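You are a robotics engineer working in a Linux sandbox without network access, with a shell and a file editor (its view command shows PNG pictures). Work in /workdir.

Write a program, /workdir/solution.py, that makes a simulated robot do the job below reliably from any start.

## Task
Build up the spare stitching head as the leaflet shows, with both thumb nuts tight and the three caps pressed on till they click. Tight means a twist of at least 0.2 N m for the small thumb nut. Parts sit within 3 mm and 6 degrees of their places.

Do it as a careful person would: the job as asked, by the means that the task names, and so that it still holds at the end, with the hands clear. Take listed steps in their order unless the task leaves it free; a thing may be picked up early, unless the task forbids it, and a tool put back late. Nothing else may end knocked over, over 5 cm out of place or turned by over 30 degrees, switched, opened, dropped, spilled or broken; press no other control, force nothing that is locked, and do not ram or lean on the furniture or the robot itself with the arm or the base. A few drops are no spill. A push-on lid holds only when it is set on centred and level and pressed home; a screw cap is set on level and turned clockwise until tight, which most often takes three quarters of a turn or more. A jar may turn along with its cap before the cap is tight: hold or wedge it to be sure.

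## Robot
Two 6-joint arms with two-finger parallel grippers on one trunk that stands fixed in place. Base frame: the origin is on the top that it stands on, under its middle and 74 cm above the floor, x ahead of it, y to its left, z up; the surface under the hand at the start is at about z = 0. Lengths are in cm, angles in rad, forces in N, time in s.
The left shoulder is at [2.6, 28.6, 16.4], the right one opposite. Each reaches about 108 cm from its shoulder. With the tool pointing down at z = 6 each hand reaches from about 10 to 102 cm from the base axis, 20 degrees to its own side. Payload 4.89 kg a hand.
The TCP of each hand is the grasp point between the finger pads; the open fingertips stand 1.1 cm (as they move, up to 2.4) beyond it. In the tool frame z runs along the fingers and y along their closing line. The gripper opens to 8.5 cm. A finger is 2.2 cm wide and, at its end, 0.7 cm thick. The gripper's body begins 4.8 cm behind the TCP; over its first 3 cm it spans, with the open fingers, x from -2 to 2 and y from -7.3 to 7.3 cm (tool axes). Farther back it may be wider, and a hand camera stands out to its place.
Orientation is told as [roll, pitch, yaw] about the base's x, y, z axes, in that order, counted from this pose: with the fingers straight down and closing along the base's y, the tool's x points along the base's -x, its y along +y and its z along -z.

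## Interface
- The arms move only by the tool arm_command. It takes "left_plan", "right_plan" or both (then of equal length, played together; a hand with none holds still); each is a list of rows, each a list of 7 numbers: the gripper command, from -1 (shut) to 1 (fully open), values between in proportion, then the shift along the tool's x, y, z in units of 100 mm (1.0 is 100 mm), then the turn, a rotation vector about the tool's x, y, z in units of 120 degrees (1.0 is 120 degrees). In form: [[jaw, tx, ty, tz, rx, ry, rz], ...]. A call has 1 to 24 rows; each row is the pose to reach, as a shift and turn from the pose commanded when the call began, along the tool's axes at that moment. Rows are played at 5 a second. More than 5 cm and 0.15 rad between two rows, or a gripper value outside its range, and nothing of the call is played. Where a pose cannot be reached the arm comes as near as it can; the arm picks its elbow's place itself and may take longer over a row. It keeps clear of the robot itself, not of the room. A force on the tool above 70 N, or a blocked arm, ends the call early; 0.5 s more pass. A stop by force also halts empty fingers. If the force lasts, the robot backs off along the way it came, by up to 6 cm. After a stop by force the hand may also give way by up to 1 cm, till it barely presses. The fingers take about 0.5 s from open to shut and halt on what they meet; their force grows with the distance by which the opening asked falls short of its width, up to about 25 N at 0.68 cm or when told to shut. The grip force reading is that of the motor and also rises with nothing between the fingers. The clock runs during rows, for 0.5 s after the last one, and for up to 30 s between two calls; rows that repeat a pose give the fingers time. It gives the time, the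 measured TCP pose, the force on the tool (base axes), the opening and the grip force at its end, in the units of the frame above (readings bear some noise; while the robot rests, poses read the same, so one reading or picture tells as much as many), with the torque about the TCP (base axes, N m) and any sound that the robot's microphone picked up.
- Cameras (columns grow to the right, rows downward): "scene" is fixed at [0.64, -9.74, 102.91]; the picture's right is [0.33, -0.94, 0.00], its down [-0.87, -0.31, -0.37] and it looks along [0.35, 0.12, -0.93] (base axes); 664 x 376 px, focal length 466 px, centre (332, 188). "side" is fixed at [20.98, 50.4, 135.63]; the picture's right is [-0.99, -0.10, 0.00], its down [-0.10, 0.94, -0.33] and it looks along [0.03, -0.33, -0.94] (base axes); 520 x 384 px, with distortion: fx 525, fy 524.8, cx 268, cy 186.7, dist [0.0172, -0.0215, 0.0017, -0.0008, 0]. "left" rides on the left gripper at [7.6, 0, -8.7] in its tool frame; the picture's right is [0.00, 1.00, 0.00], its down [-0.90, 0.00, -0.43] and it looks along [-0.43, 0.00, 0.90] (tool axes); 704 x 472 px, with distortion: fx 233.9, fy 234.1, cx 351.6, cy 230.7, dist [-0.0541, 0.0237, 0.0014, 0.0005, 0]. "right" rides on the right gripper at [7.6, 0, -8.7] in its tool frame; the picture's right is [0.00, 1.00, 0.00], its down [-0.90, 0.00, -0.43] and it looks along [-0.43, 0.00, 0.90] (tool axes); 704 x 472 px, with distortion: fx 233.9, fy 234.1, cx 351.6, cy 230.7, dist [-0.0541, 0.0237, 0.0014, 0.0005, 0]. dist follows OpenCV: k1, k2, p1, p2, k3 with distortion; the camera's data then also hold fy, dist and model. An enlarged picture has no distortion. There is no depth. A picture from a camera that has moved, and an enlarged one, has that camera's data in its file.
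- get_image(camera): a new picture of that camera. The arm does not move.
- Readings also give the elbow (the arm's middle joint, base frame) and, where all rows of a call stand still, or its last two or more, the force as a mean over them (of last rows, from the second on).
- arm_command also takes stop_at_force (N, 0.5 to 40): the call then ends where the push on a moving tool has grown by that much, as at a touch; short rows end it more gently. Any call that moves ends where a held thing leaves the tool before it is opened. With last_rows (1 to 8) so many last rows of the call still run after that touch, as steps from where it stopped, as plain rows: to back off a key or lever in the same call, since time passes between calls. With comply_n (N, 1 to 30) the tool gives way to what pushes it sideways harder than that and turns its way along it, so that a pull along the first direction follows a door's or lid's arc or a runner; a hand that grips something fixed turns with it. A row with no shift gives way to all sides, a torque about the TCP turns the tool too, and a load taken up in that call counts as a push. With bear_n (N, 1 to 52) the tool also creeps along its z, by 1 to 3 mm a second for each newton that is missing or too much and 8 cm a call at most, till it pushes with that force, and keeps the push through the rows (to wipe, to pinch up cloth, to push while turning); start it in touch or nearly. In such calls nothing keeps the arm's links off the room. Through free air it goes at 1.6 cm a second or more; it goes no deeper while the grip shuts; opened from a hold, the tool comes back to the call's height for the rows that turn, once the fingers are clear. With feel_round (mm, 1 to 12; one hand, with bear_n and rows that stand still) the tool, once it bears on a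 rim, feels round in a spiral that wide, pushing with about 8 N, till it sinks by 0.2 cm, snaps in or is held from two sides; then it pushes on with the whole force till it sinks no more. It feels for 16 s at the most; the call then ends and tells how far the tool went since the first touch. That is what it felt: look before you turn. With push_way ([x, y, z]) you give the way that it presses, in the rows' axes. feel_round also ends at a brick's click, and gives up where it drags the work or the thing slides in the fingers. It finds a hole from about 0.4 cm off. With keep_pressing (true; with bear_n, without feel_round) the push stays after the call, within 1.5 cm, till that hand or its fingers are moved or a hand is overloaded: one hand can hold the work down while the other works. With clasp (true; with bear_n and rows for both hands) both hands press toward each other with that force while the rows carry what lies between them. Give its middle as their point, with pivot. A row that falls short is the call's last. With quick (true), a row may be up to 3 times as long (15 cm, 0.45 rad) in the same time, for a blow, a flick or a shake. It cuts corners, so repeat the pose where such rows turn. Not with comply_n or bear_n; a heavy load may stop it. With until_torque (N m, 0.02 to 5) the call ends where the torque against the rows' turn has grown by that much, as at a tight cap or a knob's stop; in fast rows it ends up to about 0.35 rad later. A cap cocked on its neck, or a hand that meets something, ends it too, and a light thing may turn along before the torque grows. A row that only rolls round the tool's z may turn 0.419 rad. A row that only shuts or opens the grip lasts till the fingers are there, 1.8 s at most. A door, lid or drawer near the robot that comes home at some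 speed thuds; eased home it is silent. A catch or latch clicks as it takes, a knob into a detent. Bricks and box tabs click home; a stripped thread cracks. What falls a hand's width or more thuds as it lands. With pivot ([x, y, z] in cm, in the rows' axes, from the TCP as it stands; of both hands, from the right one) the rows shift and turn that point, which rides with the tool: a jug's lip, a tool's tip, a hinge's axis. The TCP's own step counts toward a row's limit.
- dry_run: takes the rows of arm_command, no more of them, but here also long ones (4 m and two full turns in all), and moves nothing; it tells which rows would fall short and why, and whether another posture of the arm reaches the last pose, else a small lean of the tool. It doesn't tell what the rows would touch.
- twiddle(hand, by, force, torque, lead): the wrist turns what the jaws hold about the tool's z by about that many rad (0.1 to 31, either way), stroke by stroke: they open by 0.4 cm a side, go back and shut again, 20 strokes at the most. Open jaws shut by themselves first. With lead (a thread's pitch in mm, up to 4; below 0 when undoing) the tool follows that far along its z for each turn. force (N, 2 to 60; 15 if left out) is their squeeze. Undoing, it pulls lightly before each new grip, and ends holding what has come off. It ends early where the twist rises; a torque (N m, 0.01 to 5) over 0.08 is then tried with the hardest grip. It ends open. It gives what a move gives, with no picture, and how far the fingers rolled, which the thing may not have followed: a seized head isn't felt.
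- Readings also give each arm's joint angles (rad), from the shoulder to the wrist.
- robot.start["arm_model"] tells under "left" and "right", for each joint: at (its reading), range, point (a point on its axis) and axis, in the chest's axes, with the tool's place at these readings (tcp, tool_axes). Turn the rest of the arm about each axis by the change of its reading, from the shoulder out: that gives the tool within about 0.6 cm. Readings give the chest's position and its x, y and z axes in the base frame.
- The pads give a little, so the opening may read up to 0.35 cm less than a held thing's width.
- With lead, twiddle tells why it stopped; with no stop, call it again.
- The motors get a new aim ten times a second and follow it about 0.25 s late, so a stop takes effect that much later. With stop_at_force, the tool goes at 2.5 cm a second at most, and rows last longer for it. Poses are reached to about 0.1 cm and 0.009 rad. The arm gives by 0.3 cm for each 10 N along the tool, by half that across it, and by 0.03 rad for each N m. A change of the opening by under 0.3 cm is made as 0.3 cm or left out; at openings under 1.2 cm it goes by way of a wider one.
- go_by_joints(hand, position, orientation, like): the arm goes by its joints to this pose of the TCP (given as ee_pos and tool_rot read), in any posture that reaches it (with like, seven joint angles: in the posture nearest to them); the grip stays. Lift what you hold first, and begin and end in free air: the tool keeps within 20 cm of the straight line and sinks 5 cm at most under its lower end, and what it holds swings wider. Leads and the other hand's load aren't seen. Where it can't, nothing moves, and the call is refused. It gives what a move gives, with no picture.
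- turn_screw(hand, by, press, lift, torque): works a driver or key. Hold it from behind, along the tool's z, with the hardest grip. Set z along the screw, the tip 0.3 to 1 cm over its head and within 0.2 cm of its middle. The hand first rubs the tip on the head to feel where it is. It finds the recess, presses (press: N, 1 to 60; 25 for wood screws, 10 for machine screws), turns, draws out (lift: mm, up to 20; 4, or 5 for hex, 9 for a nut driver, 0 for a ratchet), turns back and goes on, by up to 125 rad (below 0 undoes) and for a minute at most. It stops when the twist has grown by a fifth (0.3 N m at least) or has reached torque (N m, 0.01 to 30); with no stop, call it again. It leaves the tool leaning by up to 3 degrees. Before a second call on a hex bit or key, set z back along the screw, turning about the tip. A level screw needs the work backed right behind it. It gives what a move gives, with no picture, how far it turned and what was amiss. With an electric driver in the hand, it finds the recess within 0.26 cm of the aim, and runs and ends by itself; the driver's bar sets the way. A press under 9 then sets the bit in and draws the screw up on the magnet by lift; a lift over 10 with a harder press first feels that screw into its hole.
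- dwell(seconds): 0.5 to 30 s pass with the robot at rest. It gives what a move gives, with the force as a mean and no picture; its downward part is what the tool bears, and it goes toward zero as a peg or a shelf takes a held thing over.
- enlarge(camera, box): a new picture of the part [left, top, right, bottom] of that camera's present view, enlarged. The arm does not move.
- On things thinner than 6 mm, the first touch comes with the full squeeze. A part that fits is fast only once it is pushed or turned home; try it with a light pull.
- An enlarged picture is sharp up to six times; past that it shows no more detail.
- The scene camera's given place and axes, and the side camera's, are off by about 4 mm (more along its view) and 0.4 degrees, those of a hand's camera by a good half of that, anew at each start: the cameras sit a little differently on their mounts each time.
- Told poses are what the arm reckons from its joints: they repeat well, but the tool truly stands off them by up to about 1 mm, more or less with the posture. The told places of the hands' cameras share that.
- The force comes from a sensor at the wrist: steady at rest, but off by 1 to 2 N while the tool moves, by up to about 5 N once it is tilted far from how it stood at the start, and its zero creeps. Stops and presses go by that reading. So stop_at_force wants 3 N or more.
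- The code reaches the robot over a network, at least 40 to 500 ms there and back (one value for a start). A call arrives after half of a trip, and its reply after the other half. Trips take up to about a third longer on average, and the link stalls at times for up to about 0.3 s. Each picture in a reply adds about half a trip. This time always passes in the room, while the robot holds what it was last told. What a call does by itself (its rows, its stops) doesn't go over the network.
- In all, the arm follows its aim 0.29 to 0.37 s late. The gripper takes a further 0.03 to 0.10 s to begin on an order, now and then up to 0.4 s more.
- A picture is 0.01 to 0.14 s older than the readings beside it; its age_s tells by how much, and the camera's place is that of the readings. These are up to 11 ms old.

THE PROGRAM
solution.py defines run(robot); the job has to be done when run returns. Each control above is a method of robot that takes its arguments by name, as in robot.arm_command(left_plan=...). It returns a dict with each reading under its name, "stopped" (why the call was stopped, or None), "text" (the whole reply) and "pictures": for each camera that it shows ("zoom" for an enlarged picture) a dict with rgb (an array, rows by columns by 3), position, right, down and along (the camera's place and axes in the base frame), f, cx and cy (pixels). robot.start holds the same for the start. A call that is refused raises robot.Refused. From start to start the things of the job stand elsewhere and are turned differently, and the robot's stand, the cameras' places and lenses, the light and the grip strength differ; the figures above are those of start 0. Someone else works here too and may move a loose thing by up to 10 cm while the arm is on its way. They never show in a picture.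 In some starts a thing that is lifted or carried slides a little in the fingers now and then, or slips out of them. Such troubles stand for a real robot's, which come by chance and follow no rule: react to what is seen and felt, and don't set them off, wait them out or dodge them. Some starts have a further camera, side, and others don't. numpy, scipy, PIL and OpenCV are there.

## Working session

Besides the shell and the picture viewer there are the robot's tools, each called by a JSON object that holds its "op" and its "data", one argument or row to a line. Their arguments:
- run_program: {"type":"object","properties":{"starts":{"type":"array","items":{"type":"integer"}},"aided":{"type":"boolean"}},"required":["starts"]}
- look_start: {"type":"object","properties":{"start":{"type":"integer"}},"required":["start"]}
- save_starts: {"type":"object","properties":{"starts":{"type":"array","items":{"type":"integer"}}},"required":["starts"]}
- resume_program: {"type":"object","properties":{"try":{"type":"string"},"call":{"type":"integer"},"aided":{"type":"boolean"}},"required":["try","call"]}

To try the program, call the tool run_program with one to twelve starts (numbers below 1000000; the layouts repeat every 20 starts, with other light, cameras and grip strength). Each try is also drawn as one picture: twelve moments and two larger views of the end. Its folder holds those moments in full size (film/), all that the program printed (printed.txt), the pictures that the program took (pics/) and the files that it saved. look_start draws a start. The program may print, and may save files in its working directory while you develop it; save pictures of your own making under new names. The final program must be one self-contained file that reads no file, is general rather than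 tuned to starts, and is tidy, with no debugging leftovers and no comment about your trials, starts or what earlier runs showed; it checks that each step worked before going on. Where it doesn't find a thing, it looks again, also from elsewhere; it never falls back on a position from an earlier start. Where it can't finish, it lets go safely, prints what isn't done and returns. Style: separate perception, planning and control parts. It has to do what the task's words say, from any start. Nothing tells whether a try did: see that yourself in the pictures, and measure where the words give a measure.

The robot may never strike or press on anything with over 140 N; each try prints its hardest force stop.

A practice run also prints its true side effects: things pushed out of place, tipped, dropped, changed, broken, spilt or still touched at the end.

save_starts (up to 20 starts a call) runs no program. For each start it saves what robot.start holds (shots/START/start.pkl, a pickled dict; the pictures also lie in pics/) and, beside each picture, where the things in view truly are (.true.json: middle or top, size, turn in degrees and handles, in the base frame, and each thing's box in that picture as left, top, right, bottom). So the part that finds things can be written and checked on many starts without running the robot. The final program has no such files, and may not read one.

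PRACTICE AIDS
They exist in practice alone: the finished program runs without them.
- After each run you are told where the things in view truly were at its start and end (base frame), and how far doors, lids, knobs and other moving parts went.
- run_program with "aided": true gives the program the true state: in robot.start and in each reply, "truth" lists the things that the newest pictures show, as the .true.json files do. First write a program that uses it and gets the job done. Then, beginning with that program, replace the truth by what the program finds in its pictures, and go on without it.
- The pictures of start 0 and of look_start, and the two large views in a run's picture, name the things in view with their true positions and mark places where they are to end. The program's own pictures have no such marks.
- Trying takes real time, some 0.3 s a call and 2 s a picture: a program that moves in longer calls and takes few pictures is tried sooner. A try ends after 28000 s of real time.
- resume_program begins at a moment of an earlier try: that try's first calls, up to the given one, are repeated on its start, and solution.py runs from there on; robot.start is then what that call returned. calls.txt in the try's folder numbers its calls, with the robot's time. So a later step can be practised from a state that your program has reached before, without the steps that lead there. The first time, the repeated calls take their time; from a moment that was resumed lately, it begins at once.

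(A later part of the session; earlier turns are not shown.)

```bash
cd /workdir; cat src/a_head.py src/b_geometry.py src/c_models.py
```

```text
"""Builds up the spare stitching head with a two-armed robot and its hand cameras.

Perception fits edge models of the parts to pictures, planning picks grips and routes that are clear
of everything seen, and control carries out the leaflet's steps, checking each before the next.
"""

import copy
import functools
import math
import re
from dataclasses import dataclass, field

import cv2
import numpy as np
from scipy.spatial.transform import Rotation


class Trouble(Exception):
    """Something did not work; the caller looks again and tries anew."""


class OutOfReach(Trouble):
    """This hand has no clear way to do it."""


# ======================================================================================
# Geometry: poses are 4 x 4 matrices, lengths are in cm
# ======================================================================================

UP = np.array([0.0, 0.0, 1.0])
TOOL_DOWN = np.diag([-1.0, 1.0, -1.0])


def pose(position=(0, 0, 0), axes=None):
    out = np.eye(4)
    out[:3, 3] = position
    if axes is not None:
        out[:3, :3] = axes
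    return out


def turn(vector):
    return cv2.Rodrigues(np.asarray(vector, float).reshape(3, 1))[0]


def turn_z(angle):
    return turn([0, 0, angle])


def turn_y(angle):
    return turn([0, angle, 0])


def turn_of(axes):
    return Rotation.from_matrix(axes).as_rotvec()


def turn_between(a, b):
    """The shortest rotation that takes direction a to direction b."""
    axis = np.cross(a, b)
    size = np.linalg.norm(axis)
    if size < 1e-9:
        return np.eye(3) if a @ b > 0 else turn(np.pi * unit(np.cross(a, [0.6, 0.8, 0.1])))
    return turn(axis / size * math.atan2(size, a @ b))


def unit(vector):
    return np.asarray(vector, float) / (np.linalg.norm(vector, axis=-1, keepdims=True) + 1e-12)


def inverse(frame):
    return pose(-frame[:3, :3].T @ frame[:3, 3], frame[:3, :3].T)


def apply(frame, points):
    return np.asarray(points, float) @ frame[:3, :3].T + frame[:3, 3]


def shifted(frame, shift):
    return pose(frame[:3, 3] + shift, frame[:3, :3])


def nudged(frame, step):
    """The frame moved by step[:3] and turned about its origin by step[3:], in the outer axes."""
    return pose(frame[:3, 3] + step[:3], turn(step[3:]) @ frame[:3, :3])


def apart(a, b):
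    """The distance and the angle between two poses."""
    return math.dist(a[:3, 3], b[:3, 3]), np.linalg.norm(turn_of(a[:3, :3].T @ b[:3, :3]))


def yaw_of(frame):
    return math.atan2(frame[1, 0], frame[0, 0])


def tilt_of(frame):
    return math.acos(min(1.0, max(-1.0, frame[2, 2])))


def wrapped(angle, period=2 * np.pi):
    return (angle + period / 2) % period - period / 2


class Shape:
    """Boxes and upright cylinders, together with the edges that a camera sees on them."""

    def __init__(self):
        self.boxes, self.cylinders = [], []
        self.lines, self.circles, self.flanks = [], [], []

    def rectangle(self, x0, x1, y0, y1, z, weight=1.0):
        corners = [(x0, y0, z), (x1, y0, z), (x1, y1, z), (x0, y1, z)]
        self.lines += [(corners[i - 1], corners[i], weight) for i in range(4)]
        return self

    def circle(self, x, y, radius, z, weight=1.0):
        self.circles.append((x, y, radius, z, weight))
        return self

    def box(self, x0, x1, y0, y1, z0, z1, top=1.0, sides=0.5, foot=0.5):
        self.boxes.append(((x0, y0, z0), (x1, y1, z1)))
        for z, weight in ((z1, top), (z0, foot)):
            if weight:
                self.rectangle(x0, x1, y0, y1, z, weight)
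        if sides:
            self.lines += [((x, y, z0), (x, y, z1), sides) for x in (x0, x1) for y in (y0, y1)]
        return self

    def cylinder(self, x, y, radius, z0, z1, top=1.0, sides=1.0, foot=0.5):
        self.cylinders.append((x, y, radius, z0, z1))
        for z, weight in ((z1, top), (z0, foot)):
            if weight:
                self.circle(x, y, radius, z, weight)
        if sides:
            self.flanks.append((x, y, radius, z0, z1, sides))
        return self

    def edges(self, eye, spacing):
        """Points, tangents and weights along all edges, for a camera at eye."""
        lines = list(self.lines)
        for x, y, radius, z0, z1, weight in self.flanks:
            reach = math.hypot(eye[0] - x, eye[1] - y)
            half = math.acos(min(1.0, radius / max(reach, 1e-6)))
            for angle in math.atan2(eye[1] - y, eye[0] - x) + np.array([half, -half]):
                u, v = x + radius * math.cos(angle), y + radius * math.sin(angle)
                lines.append(((u, v, z0), (u, v, z1), weight if half > 0.5 else 0.0))
        points, tangents, weights = [], [], []
        for a, b, weight in lines:
            a, b = np.array(a, float), np.array(b, float)
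            length = math.dist(a, b)
            count = max(2, round(length / spacing))
            points.append(a + np.outer((np.arange(count) + 0.7) / (count + 0.4), b - a))
            tangents.append(np.broadcast_to((b - a) / length, (count, 3)))
            weights.append(np.full(count, weight))
        for x, y, radius, z, weight in self.circles:
            count = max(12, round(2 * np.pi * radius / spacing))
            angle = np.arange(count) * 2 * np.pi / count
            cos, sin = np.cos(angle), np.sin(angle)
            points.append(np.column_stack([x + radius * cos, y + radius * sin, np.full(count, z)]))
            tangents.append(np.column_stack([-sin, cos, np.zeros(count)]))
            weights.append(np.full(count, weight))
        return np.vstack(points), np.vstack(tangents), np.concatenate(weights)

    def hides(self, points, eye, grow=-0.01):
        """Which of the points this shape hides from a camera at eye."""
        ray = eye - points
        ray = np.where(np.abs(ray) < 1e-9, 1e-9, ray)
        hidden = np.zeros(len(points), bool)
        if self.boxes:
            boxes = np.array(self.boxes, float)[:, :, None, :]
            a, b = (boxes[:, 0] - grow - points) / ray, (boxes[:, 1] + grow - points) / ray
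            enter, leave = np.minimum(a, b).max(2), np.maximum(a, b).min(2)
            hidden |= (np.maximum(enter, 0) < np.minimum(leave, 1)).any(0)
        if self.cylinders:
            x, y, radius, z0, z1 = np.array(self.cylinders, float).T[:, :, None]
            dx, dy = points[:, 0] - x, points[:, 1] - y
            flat = ray[:, 0] ** 2 + ray[:, 1] ** 2
            middle = -(dx * ray[:, 0] + dy * ray[:, 1]) / flat
            square = middle ** 2 - (dx ** 2 + dy ** 2 - (radius + grow) ** 2) / flat
            half = np.sqrt(np.maximum(square, 0))
            a, b = (z0 - grow - points[:, 2]) / ray[:, 2], (z1 + grow - points[:, 2]) / ray[:, 2]
            enter = np.maximum(np.maximum(middle - half, np.minimum(a, b)), 0)
            leave = np.minimum(np.minimum(middle + half, np.maximum(a, b)), 1)
            hidden |= ((square > 0) & (enter < leave)).any(0)
        return hidden

    def distance(self, points):
        """Signed distance from each point to the shape."""
        best = np.full(len(points), np.inf)
        for low, high in self.boxes:
            gap = np.maximum(np.array(low) - points, points - np.array(high))
            best = np.minimum(best, np.linalg.norm(np.maximum(gap, 0), axis=1) + np.minimum(gap.max(1), 0))
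        for x, y, radius, z0, z1 in self.cylinders:
            side = np.hypot(points[:, 0] - x, points[:, 1] - y) - radius
            end = np.maximum(z0 - points[:, 2], points[:, 2] - z1)
            outside = np.hypot(np.maximum(side, 0), np.maximum(end, 0))
            best = np.minimum(best, outside + np.minimum(np.maximum(side, end), 0))
        return best

    def bounds(self):
        corners = [corner for box in self.boxes for corner in box]
        corners += [corner for x, y, r, z0, z1 in self.cylinders for corner in ((x - r, y - r, z0), (x + r, y + r, z1))]
        return np.min(corners, 0), np.max(corners, 0)

    def skin(self, spacing):
        """Points all over the surface."""
        def spaced(low, high):
            return np.linspace(low, high, math.ceil((high - low) / spacing) + 1)

        points = []
        for low, high in self.boxes:
            grid = np.stack(np.meshgrid(*map(spaced, low, high)), -1).reshape(-1, 3)
            points.append(grid[((grid == low) | (grid == high)).any(1)])
        for x, y, radius, z0, z1 in self.cylinders:
            angles = np.linspace(0, 2 * np.pi, 4 * math.ceil(radius * 2 / spacing), endpoint=False)
            points.append([(x + radius * math.cos(t), y + radius * math.sin(t), z) for t in angles for z in spaced(z0, z1)])
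        return np.vstack(points)


def clearance(solids, points, enough=1.0):
    """The least distance from the points to the solids (pairs of a shape and its pose), up to enough."""
    least = enough
    for shape, frame in solids:
        local, (low, high) = apply(inverse(frame), points), shape.bounds
        local = local[((local > low - enough) & (local < high + enough)).all(1)]
        if len(local):
            least = min(least, shape.distance(local).min())
    return least


# ======================================================================================
# Models: the gripper, the head's body and its parts (origin in the middle of the foot)
# ======================================================================================

MAX_OPENING = 8.53
CAMERA_PLACE = (7.6, 0.0, -8.7)
BOARD_TOP = 1.2
BOARD_SIZE = (32.0, 84.0)
DECK = 3.0
LEAFLET_HEIGHT, LEAFLET_LEAN = 30.5, 0.55
STUDS = [(-11.0, 4.0), (-11.0, -4.0)]
FEED_PINS = [(6.0, 1.75), (6.0, -1.75)]
WIRE_PINS = [(12.2, -0.9), (10.2, 0.9), (14.2, 0.9)]
SHAFT = (0.7, 0.0)
CRANK_HOLE = (-0.75, 0.0)
CRANK_PIN = (0.95, 0.0)
DRIVER_PIN = (4.15, 0.0)


def finger_reach(gap):
    """How far the fingertips stand beyond the TCP at this opening."""
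    return math.sqrt(5.75 ** 2 - (3.7 - (MAX_OPENING - gap) / 2) ** 2) - 3.32


def gripper_shape(gap):
    """Fingers, linkage and palm in the tool frame."""
    tip, pad = finger_reach(gap), gap / 2
    shape = Shape()
    for inner, outer, half, z0, z1 in ((pad, pad + 0.75, 1.1, tip - 1.4, tip),
                                       (pad, pad + 1.5, 1.1, tip - 3.75, tip - 1.4),
                                       (pad, pad + 3.2, 1.4, -4.8, tip - 3.3),
                                       (min(pad, 1.0), pad + 1.6, 2.0, -4.8, tip - 3.9)):
        shape.box(-half, half, inner, outer, z0, z1).box(-half, half, -outer, -inner, z0, z1)
    span = 6.4 + 0.9 * gap / MAX_OPENING
    return shape.box(-2.0, 2.0, -span, span, -7.8, -4.8).cylinder(0, 0, 4.2, -20.0, -6.3)


@functools.cache
def gripper_points(gap):
    """Points on the gripper and its camera, close together on the fingers."""
    fine, coarse = gripper_shape(gap).skin(0.38), gripper_shape(gap).box(4.0, 9.7, -1.7, 1.7, -11.8, -8.0).skin(1.3)
    return np.vstack([fine[fine[:, 2] > -1.0], coarse[coarse[:, 2] <= -1.0]])


def body_shape():
    shape = Shape().box(-15.5, 15.5, -5.5, 5.5, 0, 3.0, top=0, sides=0, foot=0)
    for x0, x1, y0, y1 in ((-15.1, -2.95, 1.675, 2.66), (-15.1, -2.95, -2.66, -1.675),
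                           (-15.1, -14.6, -1.7, 1.7), (-3.45, -2.95, -1.7, 1.7)):
        shape.box(x0, x1, y0, y1, 3.0, 3.53, top=0, sides=0, foot=0)
    shape.rectangle(-15.09, -2.95, -2.655, 2.655, 3.53, 0.5).rectangle(-14.585, -3.445, -1.675, 1.675, 3.53, 0.5)
    shape.rectangle(-1.5, 3.5, -4.8, -3.4, 3.0)
    for x, y in STUDS:
        shape.cylinder(x, y, 0.8, 3.0, 5.25, foot=0).cylinder(x, y, 0.295, 5.25, 7.5, top=0, foot=0).circle(x, y, 0.2, 7.6)
        shape.circle(-5.0, 1.1 * y, 0.51, 3.04).circle(14.3, 1.1 * y, 0.51, 3.04)
    for x, y in FEED_PINS:
        shape.cylinder(x, y, 0.9, 3.0, 3.6, foot=0).cylinder(x, y, 0.4, 3.6, 5.7, top=0, foot=0).circle(x, y, 0.3, 5.82)
    for x, y in WIRE_PINS:
        shape.cylinder(x, y, 0.5, 3.0, 3.3, foot=0).cylinder(x, y, 0.25, 3.3, 4.7, top=0, foot=0).circle(x, y, 0.145, 4.8)
    return shape.cylinder(*SHAFT, 1.1, 3.0, 4.0, foot=0).box(0.325, 1.075, -0.375, 0.375, 4.0, 5.12, top=0.5, foot=0)


def with_pin(shape, at, z0, z1):
    return shape.cylinder(*at, 0.3, z0, z1 - 0.1, top=0, foot=0).circle(*at, 0.2, z1)


def ring_shape(radius, height, bore, bevel=0.0):
    shape = Shape().cylinder(0, 0, radius, 0, height, top=0, foot=0)
    shape.circle(0, 0, radius, bevel, 0.5).circle(0, 0, radius - bevel, height).circle(0, 0, bore, height)
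    if bevel:
        shape.circle(0, 0, radius, height - bevel, 0.3)
    return shape.circle(0, 0, bore, 0)


def cap_shape(radius, bore):
    shape = Shape().cylinder(0, 0, radius, 0, 1.0, foot=1.0).cylinder(0, 0, 0.4 * radius, 1.0, 1.17, 0, 0, 0)
    return shape.circle(0, 0, bore, 0)


# Colours as ranges of log(red / green), log(blue / green) and log brightness, each less that of the board's wood.
COLOURS = {"wood": ((-0.09, -0.12, -0.7), (0.07, 0.09, 0.5)), "brown": ((0.03, -0.25, -1.3), (0.3, 0.06, -0.15)),
           "black": ((-0.22, 0.1, -2.5), (0.0, 0.4, -0.55)), "white": ((-0.12, 0.07, -0.45), (-0.01, 0.21, 0.7)),
           "steel": ((-0.24, 0.13, -0.8), (-0.03, 0.33, 0.6)), "red": ((0.5, -0.15, -1.7), (1.6, 0.4, 0.0)),
           "yellow": ((0.0, -1.4, -1.2), (0.3, -0.45, 0.2)), "brass": ((-0.05, -0.85, -1.0), (0.2, -0.3, 0.4)),
           "orange": ((-0.12, -0.55, -1.1), (0.6, 0.08, 0.6)), "blue": ((-0.7, 0.4, -1.3), (-0.25, 1.0, 0.4)),
           "green": ((-0.85, -0.3, -1.2), (-0.25, 0.01, 0.2)), "paper": ((-0.17, -0.3, -0.9), (0.3, 0.4, 0.8))}


@dataclass(eq=False)
class Kind:
    """One sort of part."""
    name: str
    count: int
    colour: str
    shape: Shape
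    length: float        # along x, across the fingers
    width: float         # along y, between the fingers
    height: float        # without a pin
    tip: float           # how high above the foot the fingertips end
    waist: float = 0.0   # for a round part: where along its axis it is held when it has to be turned over
    flips: bool = False  # whether it is the same upside down
    keyed: bool = False  # whether its two ends differ

    def __post_init__(self):
        self.round = self.waist > 0
        self.centre = np.array([0.0, 0.0, self.height / 2])
        self.radius = self.width / 2 if self.round else math.hypot(self.length, self.width) / 2
        self.skin = self.shape.skin(0.4)

    def posed(self, centre, axes):
        return pose(centre - axes @ self.centre, axes)

    def lying(self):
        """The ways in which it can lie on a table, as turns about y: upright, on its side, upside down."""
        return [0.0] if not self.round else [0.0, np.pi / 2] if self.flips else [0.0, np.pi / 2, np.pi]

    def rest_height(self, axes):
        """How high its centre is when it touches a table in this orientation."""
        return -((self.skin - self.centre) @ axes[2]).min()


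def pierced_box(length, width, height, holes=()):
    shape = Shape().box(-length / 2, length / 2, -width / 2, width / 2, 0, height)
    for x, radius in holes:
        shape.circle(x, 0, radius, height)
    return shape


BENDER = Kind("bender bar", 1, "black", pierced_box(11.0, 3.2, 1.4).rectangle(-5.1, 5.1, -0.74, 0.74, 1.4),
              11.0, 3.2, 1.4, 0.7)
CRANK = Kind("crank arm", 1, "yellow", with_pin(pierced_box(3.7, 2.2, 1.2), CRANK_PIN, 1.2, 2.8)
             .rectangle(-1.19, -0.31, -0.44, 0.44, 1.2), 3.7, 2.2, 1.2, 0.25, keyed=True)
DRIVER = Kind("driver bar", 1, "blue", with_pin(pierced_box(9.78, 1.37, 1.75), DRIVER_PIN, 1.75, 2.9),
              9.78, 1.4, 1.75, 1.05, keyed=True)
LINK = Kind("drive link", 1, "orange", pierced_box(7.64, 1.78, 0.8, [(-2.925, 0.37), (2.925, 0.37)]),
            7.64, 1.8, 0.8, 0.12, flips=True)
PLATE = Kind("face plate", 1, "green", pierced_box(10.4, 4.4, 0.8, [(-4.0, 0.39), (4.0, 0.39), (0.0, 0.66)]),
             10.4, 4.4, 0.8, 0.12, flips=True)
WIRE_ROLLER = Kind("wire roller", 3, "white", ring_shape(0.8, 1.2, 0.29), 1.6, 1.6, 1.2, 0.22, 0.6, flips=True)
FEED_ROLLER = Kind("feed roller", 2, "steel", ring_shape(1.7, 1.4, 0.45, 0.1), 3.4, 3.4, 1.4, 0.25, 0.7, flips=True)
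CRANK_CAP = Kind("crank cap", 1, "red", cap_shape(0.745, 0.33), 1.5, 1.5, 1.2, 0.25, 0.5)
ROLLER_CAP = Kind("roller cap", 2, "black", cap_shape(0.845, 0.43), 1.7, 1.7, 1.2, 0.25, 0.5)
NUT = Kind("thumb nut", 2, "brass", Shape().cylinder(0, 0, 1.288, 0.38, 1.4).cylinder(0, 0, 0.7, 0, 0.38, top=0)
           .circle(0, 0, 0.33, 1.4).circle(0, 0, 0.33, 0), 2.6, 2.6, 1.4, 0.45, 0.9)
SWIVEL = Kind("wire swivel", 1, "steel", Shape().cylinder(0, 0, 0.58, 0, 0.8, top=0).cylinder(0, 0, 1.0, 0.8, 1.1)
              .cylinder(0, 0, 0.7, 1.1, 2.3, top=0, foot=0.3).circle(0, 0, 0.6, 2.4), 1.4, 1.4, 2.4, 1.3, 2.15)
HOLDER = Kind("swivel's holder", 1, "brown", pierced_box(2.8, 2.8, 0.9, [(0.0, 0.66)]), 2.8, 2.8, 0.9, 0.0)
KINDS = [BENDER, CRANK, DRIVER, LINK, PLATE, WIRE_ROLLER, FEED_ROLLER, CRANK_CAP, ROLLER_CAP, NUT, SWIVEL, HOLDER]
BODY = body_shape()
BOARD = pierced_box(*BOARD_SIZE, BOARD_TOP)
TABLE = Shape().box(-200, 200, -200, 200, -10, 0)
ROBOT = (Shape().cylinder(0, 0, 5.8, 0, 14).box(0, 7.5, -3, 3, 6, 14).box(-8, 2, -3, 3, 0, 50)
         .cylinder(6, 42, 8.5, 0, 26).cylinder(6, -42, 8.5, 0, 26))


@dataclass(eq=False)
class Part:
    """A part where it was last seen."""
    kind: Kind
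    frame: np.ndarray
    score: float = 0.0
    beyond: set = field(default_factory=set)  # the hands that found no way to it

    @property
    def centre(self):
        return apply(self.frame, self.kind.centre)

    @property
    def solid(self):
        return self.kind.shape, self.frame


@dataclass(eq=False)
class Step:
    """One part's place on the body."""
    kind: Kind
    seat: np.ndarray     # its pose in the body's frame
    missed: float        # the least height above the seat at which it stops when it misses its pin or pocket
    loose: float = 0.0   # the height above the seat at which it stops until it is pressed or screwed home
    finish: str = ""


LEAFLET_STEPS = [
    Step(BENDER, pose([-9.02, 0, DECK]), 0.53),
    Step(CRANK, pose([SHAFT[0], SHAFT[1] - CRANK_HOLE[0], 4.0], turn_z(np.pi / 2)), 1.05),
    Step(DRIVER, pose([-9.05, 0, 3.43]), 0.95),
    Step(LINK, pose([-2.1, 0.85, 5.2], turn_z(0.295)), 1.1),
    *(Step(WIRE_ROLLER, pose([*pin, 3.3]), 1.5) for pin in WIRE_PINS),
    *(Step(FEED_ROLLER, pose([*pin, 3.6]), 2.2) for pin in FEED_PINS),
    *(Step(ROLLER_CAP, pose([*pin, 5.03]), 0.77, 0.15, "press") for pin in FEED_PINS),
    Step(CRANK_CAP, pose([SHAFT[0], 1.7, 6.03]), 0.77, 0.15, "press"),
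    Step(PLATE, pose([STUDS[0][0], 0, 5.25], turn_z(np.pi / 2)), 2.3),
    *(Step(NUT, pose([*stud, 6.05]), 1.5, 0.62, "screw") for stud in STUDS),
    Step(SWIVEL, pose([STUDS[0][0], 0, 5.25]), 0.8)]


def placed(fitted, body):
    """The fitted parts, whose poses are kept in the body's frame, as solids: pairs of a shape and its pose."""
    return [(step.kind.shape, body @ frame) for step, frame in fitted.items()]
```

```bash
cd /workdir; cat src/d_fit.py src/e_find.py
```

```text
# ======================================================================================
# Perception: fitting models to the edges in pictures
# ======================================================================================

class View:
    """A picture without distortion, with its camera's place and the gripper that stands in it."""

    def __init__(self, picture, mount, tool, gap):
        self.matrix = np.array([[picture["f"], 0, picture["cx"]], [0, picture.get("fy", picture["f"]), picture["cy"]],
                                [0, 0, 1]])
        self.rgb = np.ascontiguousarray(picture["rgb"])
        if "dist" in picture:
            self.rgb = cv2.undistort(self.rgb, self.matrix, np.array(picture["dist"], float))
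        left, _, right = np.linalg.svd(np.column_stack([picture["right"], picture["down"], picture["along"]]))
        self.told = pose(picture["position"], left @ right)
        self.camera = self.told @ mount
        self.tool, self.gripper = tool, gripper_shape(gap)
        self.smoothed = {}

    @property
    def eye(self):
        return self.camera[:3, 3]

    def in_tool_frame(self):
        view = copy.copy(self)
        view.camera, view.tool = inverse(self.tool) @ self.camera, np.eye(4)
        return view

    def project(self, points):
        rays = (np.asarray(points, float) - self.eye) @ self.camera[:3, :3] @ self.matrix.T
        return rays[..., :2] / np.maximum(rays[..., 2:], 1e-3)

    def contains(self, pixels, margin=0):
        return ((pixels >= margin) & (pixels <= np.array(self.rgb.shape[1::-1]) - 1 - margin)).all(-1)

    def scale(self, point):
        """Pixels to the cm at this point."""
        return self.matrix[0, 0] / max((point - self.eye) @ self.camera[:3, 2], 1.0)

    def sample(self, pixels, blur):
        if blur not in self.smoothed:
            self.smoothed[blur] = cv2.GaussianBlur(self.rgb.astype(np.float32), (0, 0), blur)
        flat = pixels.reshape(len(pixels), -1, 2).astype(np.float32)
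        values = cv2.remap(self.smoothed[blur], flat, None, cv2.INTER_LINEAR, borderMode=cv2.BORDER_REPLICATE)
        return values.reshape(*pixels.shape[:-1], 3)

    def edge_field(self, blur):
        if ("edges", blur) not in self.smoothed:
            self.smoothed["edges", blur] = edge_field(self.rgb, blur)
        return self.smoothed["edges", blur]

    def hidden(self, points, others=(), grow=0.04):
        """Which of the points lie behind the gripper or one of the other things."""
        hidden = np.zeros(len(points), bool)
        for shape, frame in [(self.gripper, self.tool), *others]:
            back = inverse(frame)
            hidden |= shape.hides(apply(back, points), apply(back, self.eye), grow)
        return hidden

    def outline(self, shape, frame, others=(), spacing=0.12):
        """The model's edge points in sight: in the base frame, as pixels, with their normals and weights."""
        eye = apply(inverse(frame), self.eye)
        points, tangents, weights = shape.edges(eye, spacing)
        keep = (weights > 0) & ~shape.hides(points, eye)
        points, tangents, weights = apply(frame, points[keep]), tangents[keep] @ frame[:3, :3].T, weights[keep]
        pixels = self.project(points)
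        keep = self.contains(pixels, 4)
        keep[keep] = ~self.hidden(points[keep], others)
        points, pixels = points[keep], pixels[keep]
        along = (self.project(points + 0.01 * tangents[keep]) - pixels) / 0.01
        length = np.linalg.norm(along, axis=1)
        weights = weights[keep] * np.minimum(1.0, length / self.scale(frame[:3, 3]))
        return points, pixels, unit(along[:, ::-1] * [-1, 1]), weights

    def contrast(self, pixels, normals, reach, stride=1.0):
        """How sharply the colour changes across each edge, at offsets from -reach to reach strides."""
        offsets = np.arange(-reach - 1, reach + 2) * stride
        across = pixels[:, None] + offsets[:, None] * normals[:, None]
        along = (normals[:, ::-1] * [-1.5, 1.5] * stride)[:, None]
        profile = sum(self.sample(across + k * along, max(0.9, 0.7 * stride)) for k in (-1, 0, 1)) / 3
        change = np.linalg.norm(profile[:, 2:] - profile[:, :-2], axis=2)
        return change / (0.5 * (profile[:, 2:] + profile[:, :-2]).mean(2) + 40)

    def nearest_edges(self, pixels, normals, radius):
        """The offset along each normal to the likeliest edge within the radius, and how clear that edge is."""
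        stride = max(1, int(radius / 8))
        reach = math.ceil(radius / stride) + 1
        contrast = self.contrast(pixels, normals, reach, stride)
        before, here, after = contrast[:, :-2], contrast[:, 1:-1], contrast[:, 2:]
        offsets = np.arange(1 - reach, reach)
        merit = np.sqrt(here) * (here >= before) * (here > after) * np.exp(-(offsets / reach) ** 2)
        rows, best = np.arange(len(pixels)), merit.argmax(1)
        a, b, c = before[rows, best], here[rows, best], after[rows, best]
        fraction = np.clip(0.5 * (a - c) / np.minimum(a - 2 * b + c, -1e-6), -0.5, 0.5)
        return (offsets[best] + fraction) * stride, clarity(b) * (merit.max(1) > 0)

    def leverage(self, points, normals):
        """How many pixels each edge moves along its normal for a cm of the point, in base axes."""
        local = (points - self.eye) @ self.camera[:3, :3]
        depth = local[:, 2:]
        slope = np.hstack([normals, -(normals * local[:, :2]).sum(1, keepdims=True) / depth])
        return (slope * self.matrix[0, 0] / depth) @ self.camera[:3, :3].T


def clarity(contrast):
    return contrast ** 2 / (contrast ** 2 + 0.05 ** 2)


def edge_field(rgb, blur):
    """For each pixel a complex number: its angle is twice the direction of the edge there, its size how clear it is."""
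    smooth = cv2.GaussianBlur(np.log(rgb.astype(np.float32) + 30), (0, 0), blur)
    slope = (cv2.Sobel(smooth, -1, 1, 0) + 1j * cv2.Sobel(smooth, -1, 0, 1)) * np.float32(blur / 8)
    energy = (np.abs(slope) ** 2).sum(2)
    return (slope ** 2).sum(2) / (energy + 0.5 * cv2.GaussianBlur(energy, (0, 0), 2.5 * blur) + 0.03 ** 2)


def edge_pattern(normals, weights):
    """What the edge field is multiplied by to give the share of these edges that it bears out."""
    return (normals[:, 0] - 1j * normals[:, 1]) ** 2 * weights / max(weights.sum(), 1e-6)


def scan(shape, frame, views, shifts, others=(), grain=0.06):
    """The one of the shifts that lays the shape best on the edges in the views; gives that pose and its merit."""
    merit = np.zeros(len(shifts))
    for view in views:
        points, pixels, normals, weights = view.outline(shape, frame, others, spacing=0.25)
        if len(points):
            middle = points.mean(0)
            edges = view.edge_field(max(1, round(grain * view.scale(middle))))
            moved = pixels + (view.project(middle + shifts) - view.project(middle))[:, None]
            columns, rows = np.clip(moved.round().astype(int), 0, np.array(edges.shape[::-1]) - 1).transpose(2, 0, 1)
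            merit += (edges[rows, columns] @ edge_pattern(normals, weights)).real / len(views)
    return shifted(frame, shifts[merit.argmax()]), merit.max()


def lattice(x, y, z, step):
    """Shifts of up to x, y and z either way."""
    ranges = [np.arange(-round(reach / step), round(reach / step) + 1) * step for reach in (x, y, z)]
    return np.stack(np.meshgrid(*ranges), -1).reshape(-1, 3)


def robust_step(slopes, offsets, weights, stiffness, drift, tolerance):
    """Least squares with a prior, in which offsets far beyond the tolerance lose their say."""
    step = np.zeros(slopes.shape[1])
    for width in (2.0, 1.4, 1.0, 1.0):
        trust = weights / (1 + ((offsets - slopes @ step) / (width * tolerance)) ** 2) ** 2
        step = np.linalg.solve(slopes.T @ (slopes * trust[:, None]) + np.diag(stiffness),
                               slopes.T @ (trust * offsets) - stiffness * drift)
    return step


def fit(shape, frame, views, spread, radii=(0.3, 0.2, 0.1, 0.05, 0.03), others=(), spacing=0.12):
    """The pose near frame at which the shape's edges lie on those in the views.

    spread tells how far it may stray (three shifts and three turns, base axes); radii are in cm.
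    """
    start, stiffness = frame, 1 / np.square(spread)
    for radius in radii:
        slopes, offsets, weights, tolerances = [], [], [], []
        for view in views:
            points, pixels, normals, weight = view.outline(shape, frame, others, spacing)
            if len(points) < 6:
                continue
            reach = max(2.5, radius * view.scale(frame[:3, 3]))
            offset, clear = view.nearest_edges(pixels, normals, reach)
            lever = view.leverage(points, normals)
            slopes.append(np.hstack([lever, np.cross(points - frame[:3, 3], lever)]))
            offsets.append(offset)
            weights.append(weight * clear * 0.2)
            tolerances.append(np.full(len(points), reach / 2.5))
        if not slopes:
            break
        drift = np.concatenate([frame[:3, 3] - start[:3, 3], turn_of(frame[:3, :3] @ start[:3, :3].T)])
        frame = nudged(frame, robust_step(np.vstack(slopes), np.concatenate(offsets), np.concatenate(weights),
                                          stiffness, drift, np.concatenate(tolerances)))
    return frame


def support(shape, frame, views, others=(), spacing=0.12):
    """The share of the shape's edges that the views bear out, and the length of edge in sight."""
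    found = total = 0.0
    for view in views:
        _, pixels, normals, weights = view.outline(shape, frame, others, spacing)
        if len(pixels):
            slack = max(1.5, 0.025 * view.scale(frame[:3, 3]))
            offsets, clear = view.nearest_edges(pixels, normals, 2 * slack)
            found += weights @ (clear * np.exp(-(offsets / slack) ** 4))
            total += weights.sum()
    return found / max(total, 1e-6), total * spacing


def calibrate(views, body, others):
    """Fit the camera's place on its hand together with the body's pose, from views at several turns of the wrist.

    Gives how well the worst view agrees, the body's pose and the camera's offset from its told place.
    """
    mount, stiffness = np.eye(4), 1 / np.square([2, 2, 0.01, 0.001, 0.001, 0.2, 0.3, 0.3, 0.3, 0.006, 0.006, 0.006])
    for radius in (0.5, 0.4, 0.3, 0.2, 0.15, 0.1, 0.07, 0.05, 0.04):
        slopes, offsets, weights = [], [], []
        for view in views:
            view.camera = view.told @ mount
            points, pixels, normals, weight = view.outline(BODY, body, others, 0.2)
            reach = max(2.5, radius * view.scale(body[:3, 3]))
            offset, clear = view.nearest_edges(pixels, normals, reach)
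            lever, axes = view.leverage(points, normals), view.told[:3, :3]
            slopes.append(np.hstack([lever, np.cross(points - body[:3, 3], lever), -lever @ axes,
                                     -np.cross(points - view.eye, lever) @ axes]))
            offsets.append(offset)
            weights.append(weight * clear * 0.2)
        drift = np.concatenate([np.zeros(6), mount[:3, 3], turn_of(mount[:3, :3])])
        step = robust_step(np.vstack(slopes), np.concatenate(offsets), np.concatenate(weights), stiffness, drift,
                           reach / 2.5)
        body, mount = nudged(body, step[:6]), nudged(mount, step[6:])
    for view in views:
        view.camera = view.told @ mount
    return min(support(BODY, body, [view], others)[0] for view in views), body, mount


# ======================================================================================
# Perception: finding the things on the table
# ======================================================================================

PITCH = 0.15
GRID = np.stack(np.meshgrid(np.arange(-6, 70, PITCH), np.arange(-58, 74, PITCH), [BOARD_TOP]), -1)[:, :, 0]


def tints(rgb):
    red, green, blue = np.moveaxis(np.log(rgb + 4.0), -1, 0)
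    return np.stack([red - green, blue - green, (red + green + blue) / 3], -1)


def has_colour(relative_tints, colour):
    low, high = COLOURS[colour]
    return ((relative_tints >= low) & (relative_tints <= high)).all(-1)


def disc(diameter):
    size = 2 * round(diameter / PITCH / 2) + 1
    return cv2.getStructuringElement(cv2.MORPH_ELLIPSE, (size, size))


def largest_patch(mask):
    """The x and y of the grid points in the mask's largest connected patch."""
    count, labels, stats, _ = cv2.connectedComponentsWithStats(mask.astype(np.uint8))
    return GRID[labels == 1 + stats[1:, cv2.CC_STAT_AREA].argmax()][:, :2] if count > 1 else np.zeros((0, 2))


def rectangle_round(points, height):
    """The pose of the least rectangle round the points, with x along its longer side, and its size."""
    middle, size, degrees = cv2.minAreaRect(points.astype(np.float32))
    yaw = math.radians(degrees) + (np.pi / 2 if size[1] > size[0] else 0.0)
    return pose([*middle, height], turn_z(yaw)), sorted(size, reverse=True)


def best_of(trials):
    return max(trials, key=lambda trial: trial[1])[0]


def shadow_of(shape, frame, eye, grow=0.3):
    """The grid points that the shape hides from the eye."""
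    coarse, back = GRID[2::5, 2::5], inverse(frame)
    hidden = shape.hides(apply(back, coarse.reshape(-1, 3)), apply(back, eye), grow)
    return cv2.resize(hidden.reshape(coarse.shape[:2]).astype(np.uint8), GRID.shape[1::-1]) > 0


class TopView:
    """A picture from high above, redrawn on the plane of the board."""

    def __init__(self, view):
        self.view = view
        pixels = view.project(GRID)
        self.seen = view.contains(pixels, 5)
        self.seen &= ~shadow_of(view.gripper, view.tool, view.eye) & ~shadow_of(ROBOT, np.eye(4), view.eye, 0)
        rgb = view.sample(pixels, 0.9)
        self.tints, self.edges = tints(rgb), edge_field(rgb, 0.8) * self.seen
        lit = self.tints[self.seen & (rgb[..., 1] > 60)]
        self.wood = np.median(lit[lit[:, 0] > np.percentile(lit[:, 0], 92) - 0.08], axis=0)

    def coloured(self, colour):
        return self.seen & has_colour(self.tints - self.wood, colour)

    def candidates(self, kind, allowed):
        """Likely places of a kind of part: points on the board's plane, each with an orientation."""
        patch = disc(min(kind.width, 2.4))
        weight = allowed * np.minimum(2 * cv2.filter2D(np.float32(self.coloured(kind.colour)), -1, patch / patch.sum()), 1)
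        cells, margin = np.argwhere(weight > 0.4), round(kind.radius / PITCH) + 3
        if not len(cells):
            return
        window = tuple(slice(max(low - margin, 0), high + margin) for low, high in zip(cells.min(0), cells.max(0)))
        for lying in kind.lying():
            count = round(11 * kind.radius) if not kind.round else 8 if lying == np.pi / 2 else 1
            turns = [turn_z(np.pi * i / count) @ turn_y(lying) for i in range(count)]
            merits = np.array([match_from_above(kind.shape, axes, self.edges[window]) for axes in turns])
            merit = merits.max(0) * weight[window]
            peaks = map(tuple, np.argwhere((merit > 0.12) & (merit == cv2.dilate(merit, disc(2.0)))))
            for peak in sorted(peaks, key=lambda peak: -merit[peak])[:kind.count + (3 if kind.round else 1)]:
                yield GRID[window][peak], turns[merits[:, peak[0], peak[1]].argmax()]


def match_from_above(shape, axes, edges):
    """How well the shape, so turned and seen from straight above, lies on a top view's edges at each point."""
    eye = axes[2] * 1e4 + 1.0
    points, tangents, weights = shape.edges(eye, PITCH)
    tangents = (tangents @ axes.T)[:, :2]
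    weights = weights * ~shape.hides(points, eye) * np.linalg.norm(tangents, axis=1)
    cells = (points @ axes.T)[:, :2] / PITCH
    cells -= (cells.max(0) + cells.min(0)) / 2
    reach = math.ceil(np.abs(cells).max())
    pattern = np.zeros((2 * reach + 1,) * 2, np.complex64)
    columns, rows = (cells.round().astype(int) + reach).T
    np.add.at(pattern, (rows, columns), edge_pattern(unit(tangents[:, ::-1] * [-1, 1]), weights))
    return (cv2.filter2D(edges.real.copy(), -1, pattern.real.copy())
            - cv2.filter2D(edges.imag.copy(), -1, pattern.imag.copy()))


def find_board(tops):
    wood = np.any([cv2.morphologyEx(top.coloured("wood").astype(np.uint8), cv2.MORPH_OPEN, disc(1.5)) for top in tops], 0)
    points = largest_patch(wood)
    if len(points):
        frame, size = rectangle_round(points, 0.0)
        if np.allclose(size, BOARD_SIZE[::-1], atol=4.0):
            return pose(frame[:3, 3], turn_z(wrapped(yaw_of(frame) - np.pi / 2, np.pi)))
    raise Trouble("the board was not found")


def on_board(board, points, margin=0.0):
    return (np.abs(apply(inverse(board), points)[..., :2]) < np.array(BOARD_SIZE) / 2 - margin).all(-1)


def find_body(tops, board, fitted):
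    """The pose of the head's body: the one large thing on the board, turned so that its edges fit."""
    covered = on_board(board, GRID) & ~np.any([top.coloured("wood") for top in tops], 0)
    points = largest_patch(cv2.morphologyEx(covered.astype(np.uint8), cv2.MORPH_OPEN, disc(6.0)))
    if not len(points):
        raise Trouble("the head's body was not found")
    rough = rectangle_round(points, BOARD_TOP)[0]
    views = [min(tops, key=lambda top: math.dist(top.view.eye[:2], rough[:2, 3])).view]
    guesses = [rough @ pose(axes=turn_z(half + slight)) for half in (0, np.pi) for slight in np.arange(-6, 7) * 0.015]
    trials = [scan(BODY, guess, views, lattice(2.0, 2.0, 0, 0.14), placed(fitted, guess), 0.1) for guess in guesses]
    frame = best_of(trials)
    return fit(BODY, frame, views, [1, 1, 0.001, 0.001, 0.001, 0.1], (0.25, 0.15, 0.1), placed(fitted, frame), 0.25)


def find_leaflet(tops, board):
    """The leaflet as a slab that leans back from its foot line behind the board: a list of one solid, or of none."""
    behind = apply(inverse(board), GRID)[..., 0] - BOARD_SIZE[0] / 2
    paper = np.any([top.coloured("paper") for top in tops], 0) & (behind > 0.6) & (behind < 12)
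    paper = cv2.morphologyEx(paper.astype(np.uint8), cv2.MORPH_OPEN, disc(0.6))
    points = largest_patch(paper)
    across, first, depth = np.unique(points[:, 1], return_index=True, return_counts=True)
    deep = np.maximum.reduceat(points[:, 0], first) - points[first, 0] > 4.5 if len(points) else depth
    if deep.sum() * PITCH < 12:
        return []
    foot = np.column_stack([points[first, 0], across])[deep]
    dx, dy, x, y = cv2.fitLine(foot.astype(np.float32), cv2.DIST_L1, 0, 0.01, 0.01).ravel()
    frame = pose([x, y, 0.0], turn_z(-math.atan(dx / dy)) @ turn_y(LEAFLET_LEAN))
    return [(Shape().box(0, 5.0, foot[0, 1] - y, foot[-1, 1] - y, 0, LEAFLET_HEIGHT), frame)]


def colour_share(kind, frame, views, wood):
    """The share of the part's upper side that has its colour in the views."""
    points = apply(frame, (kind.skin - kind.centre) * 0.8 + kind.centre)
    points = points[points[:, 2] >= points[:, 2].max() - 0.35 * np.ptp(points[:, 2])]
    shares = []
    for view in views:
        pixels = view.project(points)
        pixels = pixels[view.contains(pixels) & ~view.hidden(points)]
        if len(pixels):
            shares.append(has_colour(tints(view.sample(pixels, 0.9)) - wood, kind.colour).mean())
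    return max(shares, default=0.0)


def likeness(kind, frame, views, wood, others=()):
    """How much what the views show there is this kind of part, from 0 to 1."""
    borne, length = support(kind.shape, frame, views, others)
    return borne * min(1.0, length / (3 * kind.radius)) * min(1.0, 0.4 + 1.5 * colour_share(kind, frame, views, wood))


def find_parts(top, scene, kinds):
    """All that look like loose parts of these kinds in one top view."""
    view, assembly = top.view, scene.assembly()
    allowed = np.ones(GRID.shape[:2], bool)
    for shape, frame in scene.leaflet:
        allowed &= ~shadow_of(shape, frame, view.eye, 0)
    deck = shadow_of(BODY, scene.body, view.eye, 0)
    for region in (allowed & ~deck, deck):
        for kind in kinds:
            for point, axes in top.candidates(kind, region):
                ground = BOARD_TOP + DECK if region is deck else scene.ground(point)
                centre = point + (view.eye - point) * (ground + kind.height * 0.8 - point[2]) / (view.eye[2] - point[2])
                centre[2] = ground + kind.rest_height(axes)
                guesses = [kind.posed(centre, turn_z(half) @ axes) for half in (0, np.pi)]
                frame = best_of([scan(kind.shape, guess, [view], lattice(0.6, 0.6, 0, 0.1)) for guess in guesses])
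                frame = fit(kind.shape, frame, [view], [0.3, 0.3, 0.1, 0.08, 0.08, 0.1], (0.2, 0.12, 0.1))
                part = Part(kind, frame, likeness(kind, frame, [view], top.wood) * (0.75 if region is deck else 1.0))
                if clearance(assembly, part.centre[None]) > 0.3:
                    yield part


def locate(kind, guess, views, wood, others):
    """The part near the guessed pose, however it lies, from close views out of two directions."""
    centre = apply(guess, kind.centre)
    if kind.round:
        turns = [turn_y(lying) for lying in kind.lying() if lying != np.pi / 2]
        turns += [turn_z(yaw) @ turn_y(tilt) for tilt in (0.5, np.pi / 2) for yaw in np.arange(16) * np.pi / 8]
    else:
        leans = [(0, 0, 0), (0.2, 0, 0), (-0.2, 0, 0), (0.42, 0, 0), (-0.42, 0, 0), (0, 0.12, 0), (0, -0.12, 0)]
        turns = [turn_z(yaw_of(guess) + half + slight / kind.radius) @ turn(lean) for lean in leans
                 for half in (0, np.pi)[:1 + kind.keyed] for slight in (-0.25, 0, 0.25)]
    trials = [scan(kind.shape, kind.posed(centre, axes), views, lattice(1.5, 1.5, 0.75, 0.125), others, 0.07)
              for axes in [guess[:3, :3], *turns]]
    parts = []
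    for frame, _ in sorted(trials, key=lambda trial: -trial[1])[:6]:
        frame = fit(kind.shape, frame, views, [0.5, 0.5, 0.5, 0.3, 0.3, 0.3], (0.2, 0.15, 0.1, 0.07, 0.05, 0.03), others)
        parts.append(Part(kind, frame, likeness(kind, frame, views, wood, others)))
    part = max(parts, key=lambda part: part.score)
    part.frame = levelled(kind, part.frame, views, others)
    return part


def levelled(kind, frame, views, others):
    """The pose set exactly level if it nearly is, and with its upper face up if the two faces are alike."""
    centre, axes = apply(frame, kind.centre), frame[:3, :3]
    if kind.flips and axes[2, 2] < 0:
        axes = axes @ turn([np.pi, 0, 0])
    vertical = UP * np.sign(axes[2, 2])
    if math.dist(axes[:, 2], vertical) > max(0.035, 0.11 / kind.radius):
        return kind.posed(centre, axes)
    frame = kind.posed(centre, turn_between(axes[:, 2], vertical) @ axes)
    return fit(kind.shape, frame, views, [0.3, 0.3, 0.3, 1e-4, 1e-4, 0.1], (0.07, 0.04), others)


def measure_hold(kind, held, view):
    """The part's pose in the tool frame, which may have slid or swung from the expected one; and its support."""
    view, centre = view.in_tool_frame(), apply(held, kind.centre)
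    sight = unit(centre - view.eye)
    shifts = lattice(1.2, 0.1, 0, 0.05) @ np.array([np.cross([0, 1, 0], sight), [0, 1, 0], sight])
    swings = sorted(np.arange(-8, 9) * 0.06, key=abs)
    trials = [scan(kind.shape, kind.posed(centre, turn_y(swing) @ held[:3, :3]), [view], shifts) for swing in swings]
    frame = best_of([(frame, merit - 0.15 * abs(swing)) for (frame, merit), swing in zip(trials, swings)])
    slid = 0.03 + math.dist(apply(frame, kind.centre), centre)
    frame = fit(kind.shape, frame, [view], [slid, 0.05, slid, 0.003, 0.1, 0.003], (0.1, 0.07, 0.05, 0.03), spacing=0.08)
    borne = support(kind.shape, frame, [view])[0]
    if apart(frame, held)[1] < max(0.025, 0.07 / kind.radius):
        frame = kind.posed(apply(frame, kind.centre), held[:3, :3])
    return frame, borne


def measure_body(body, view, others):
    """The body's pose in a close view, and its support."""
    body = pose([*body[:2, 3], BOARD_TOP], turn_z(yaw_of(body)))
    body = scan(BODY, body, [view], lattice(0.6, 0.6, 0, 0.06), others)[0]
    body = fit(BODY, body, [view], [0.1, 0.1, 0.05, 1e-4, 1e-4, 0.02], (0.15, 0.1, 0.06, 0.04), others, 0.2)
    return body, support(BODY, body, [view], others)[0]
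```

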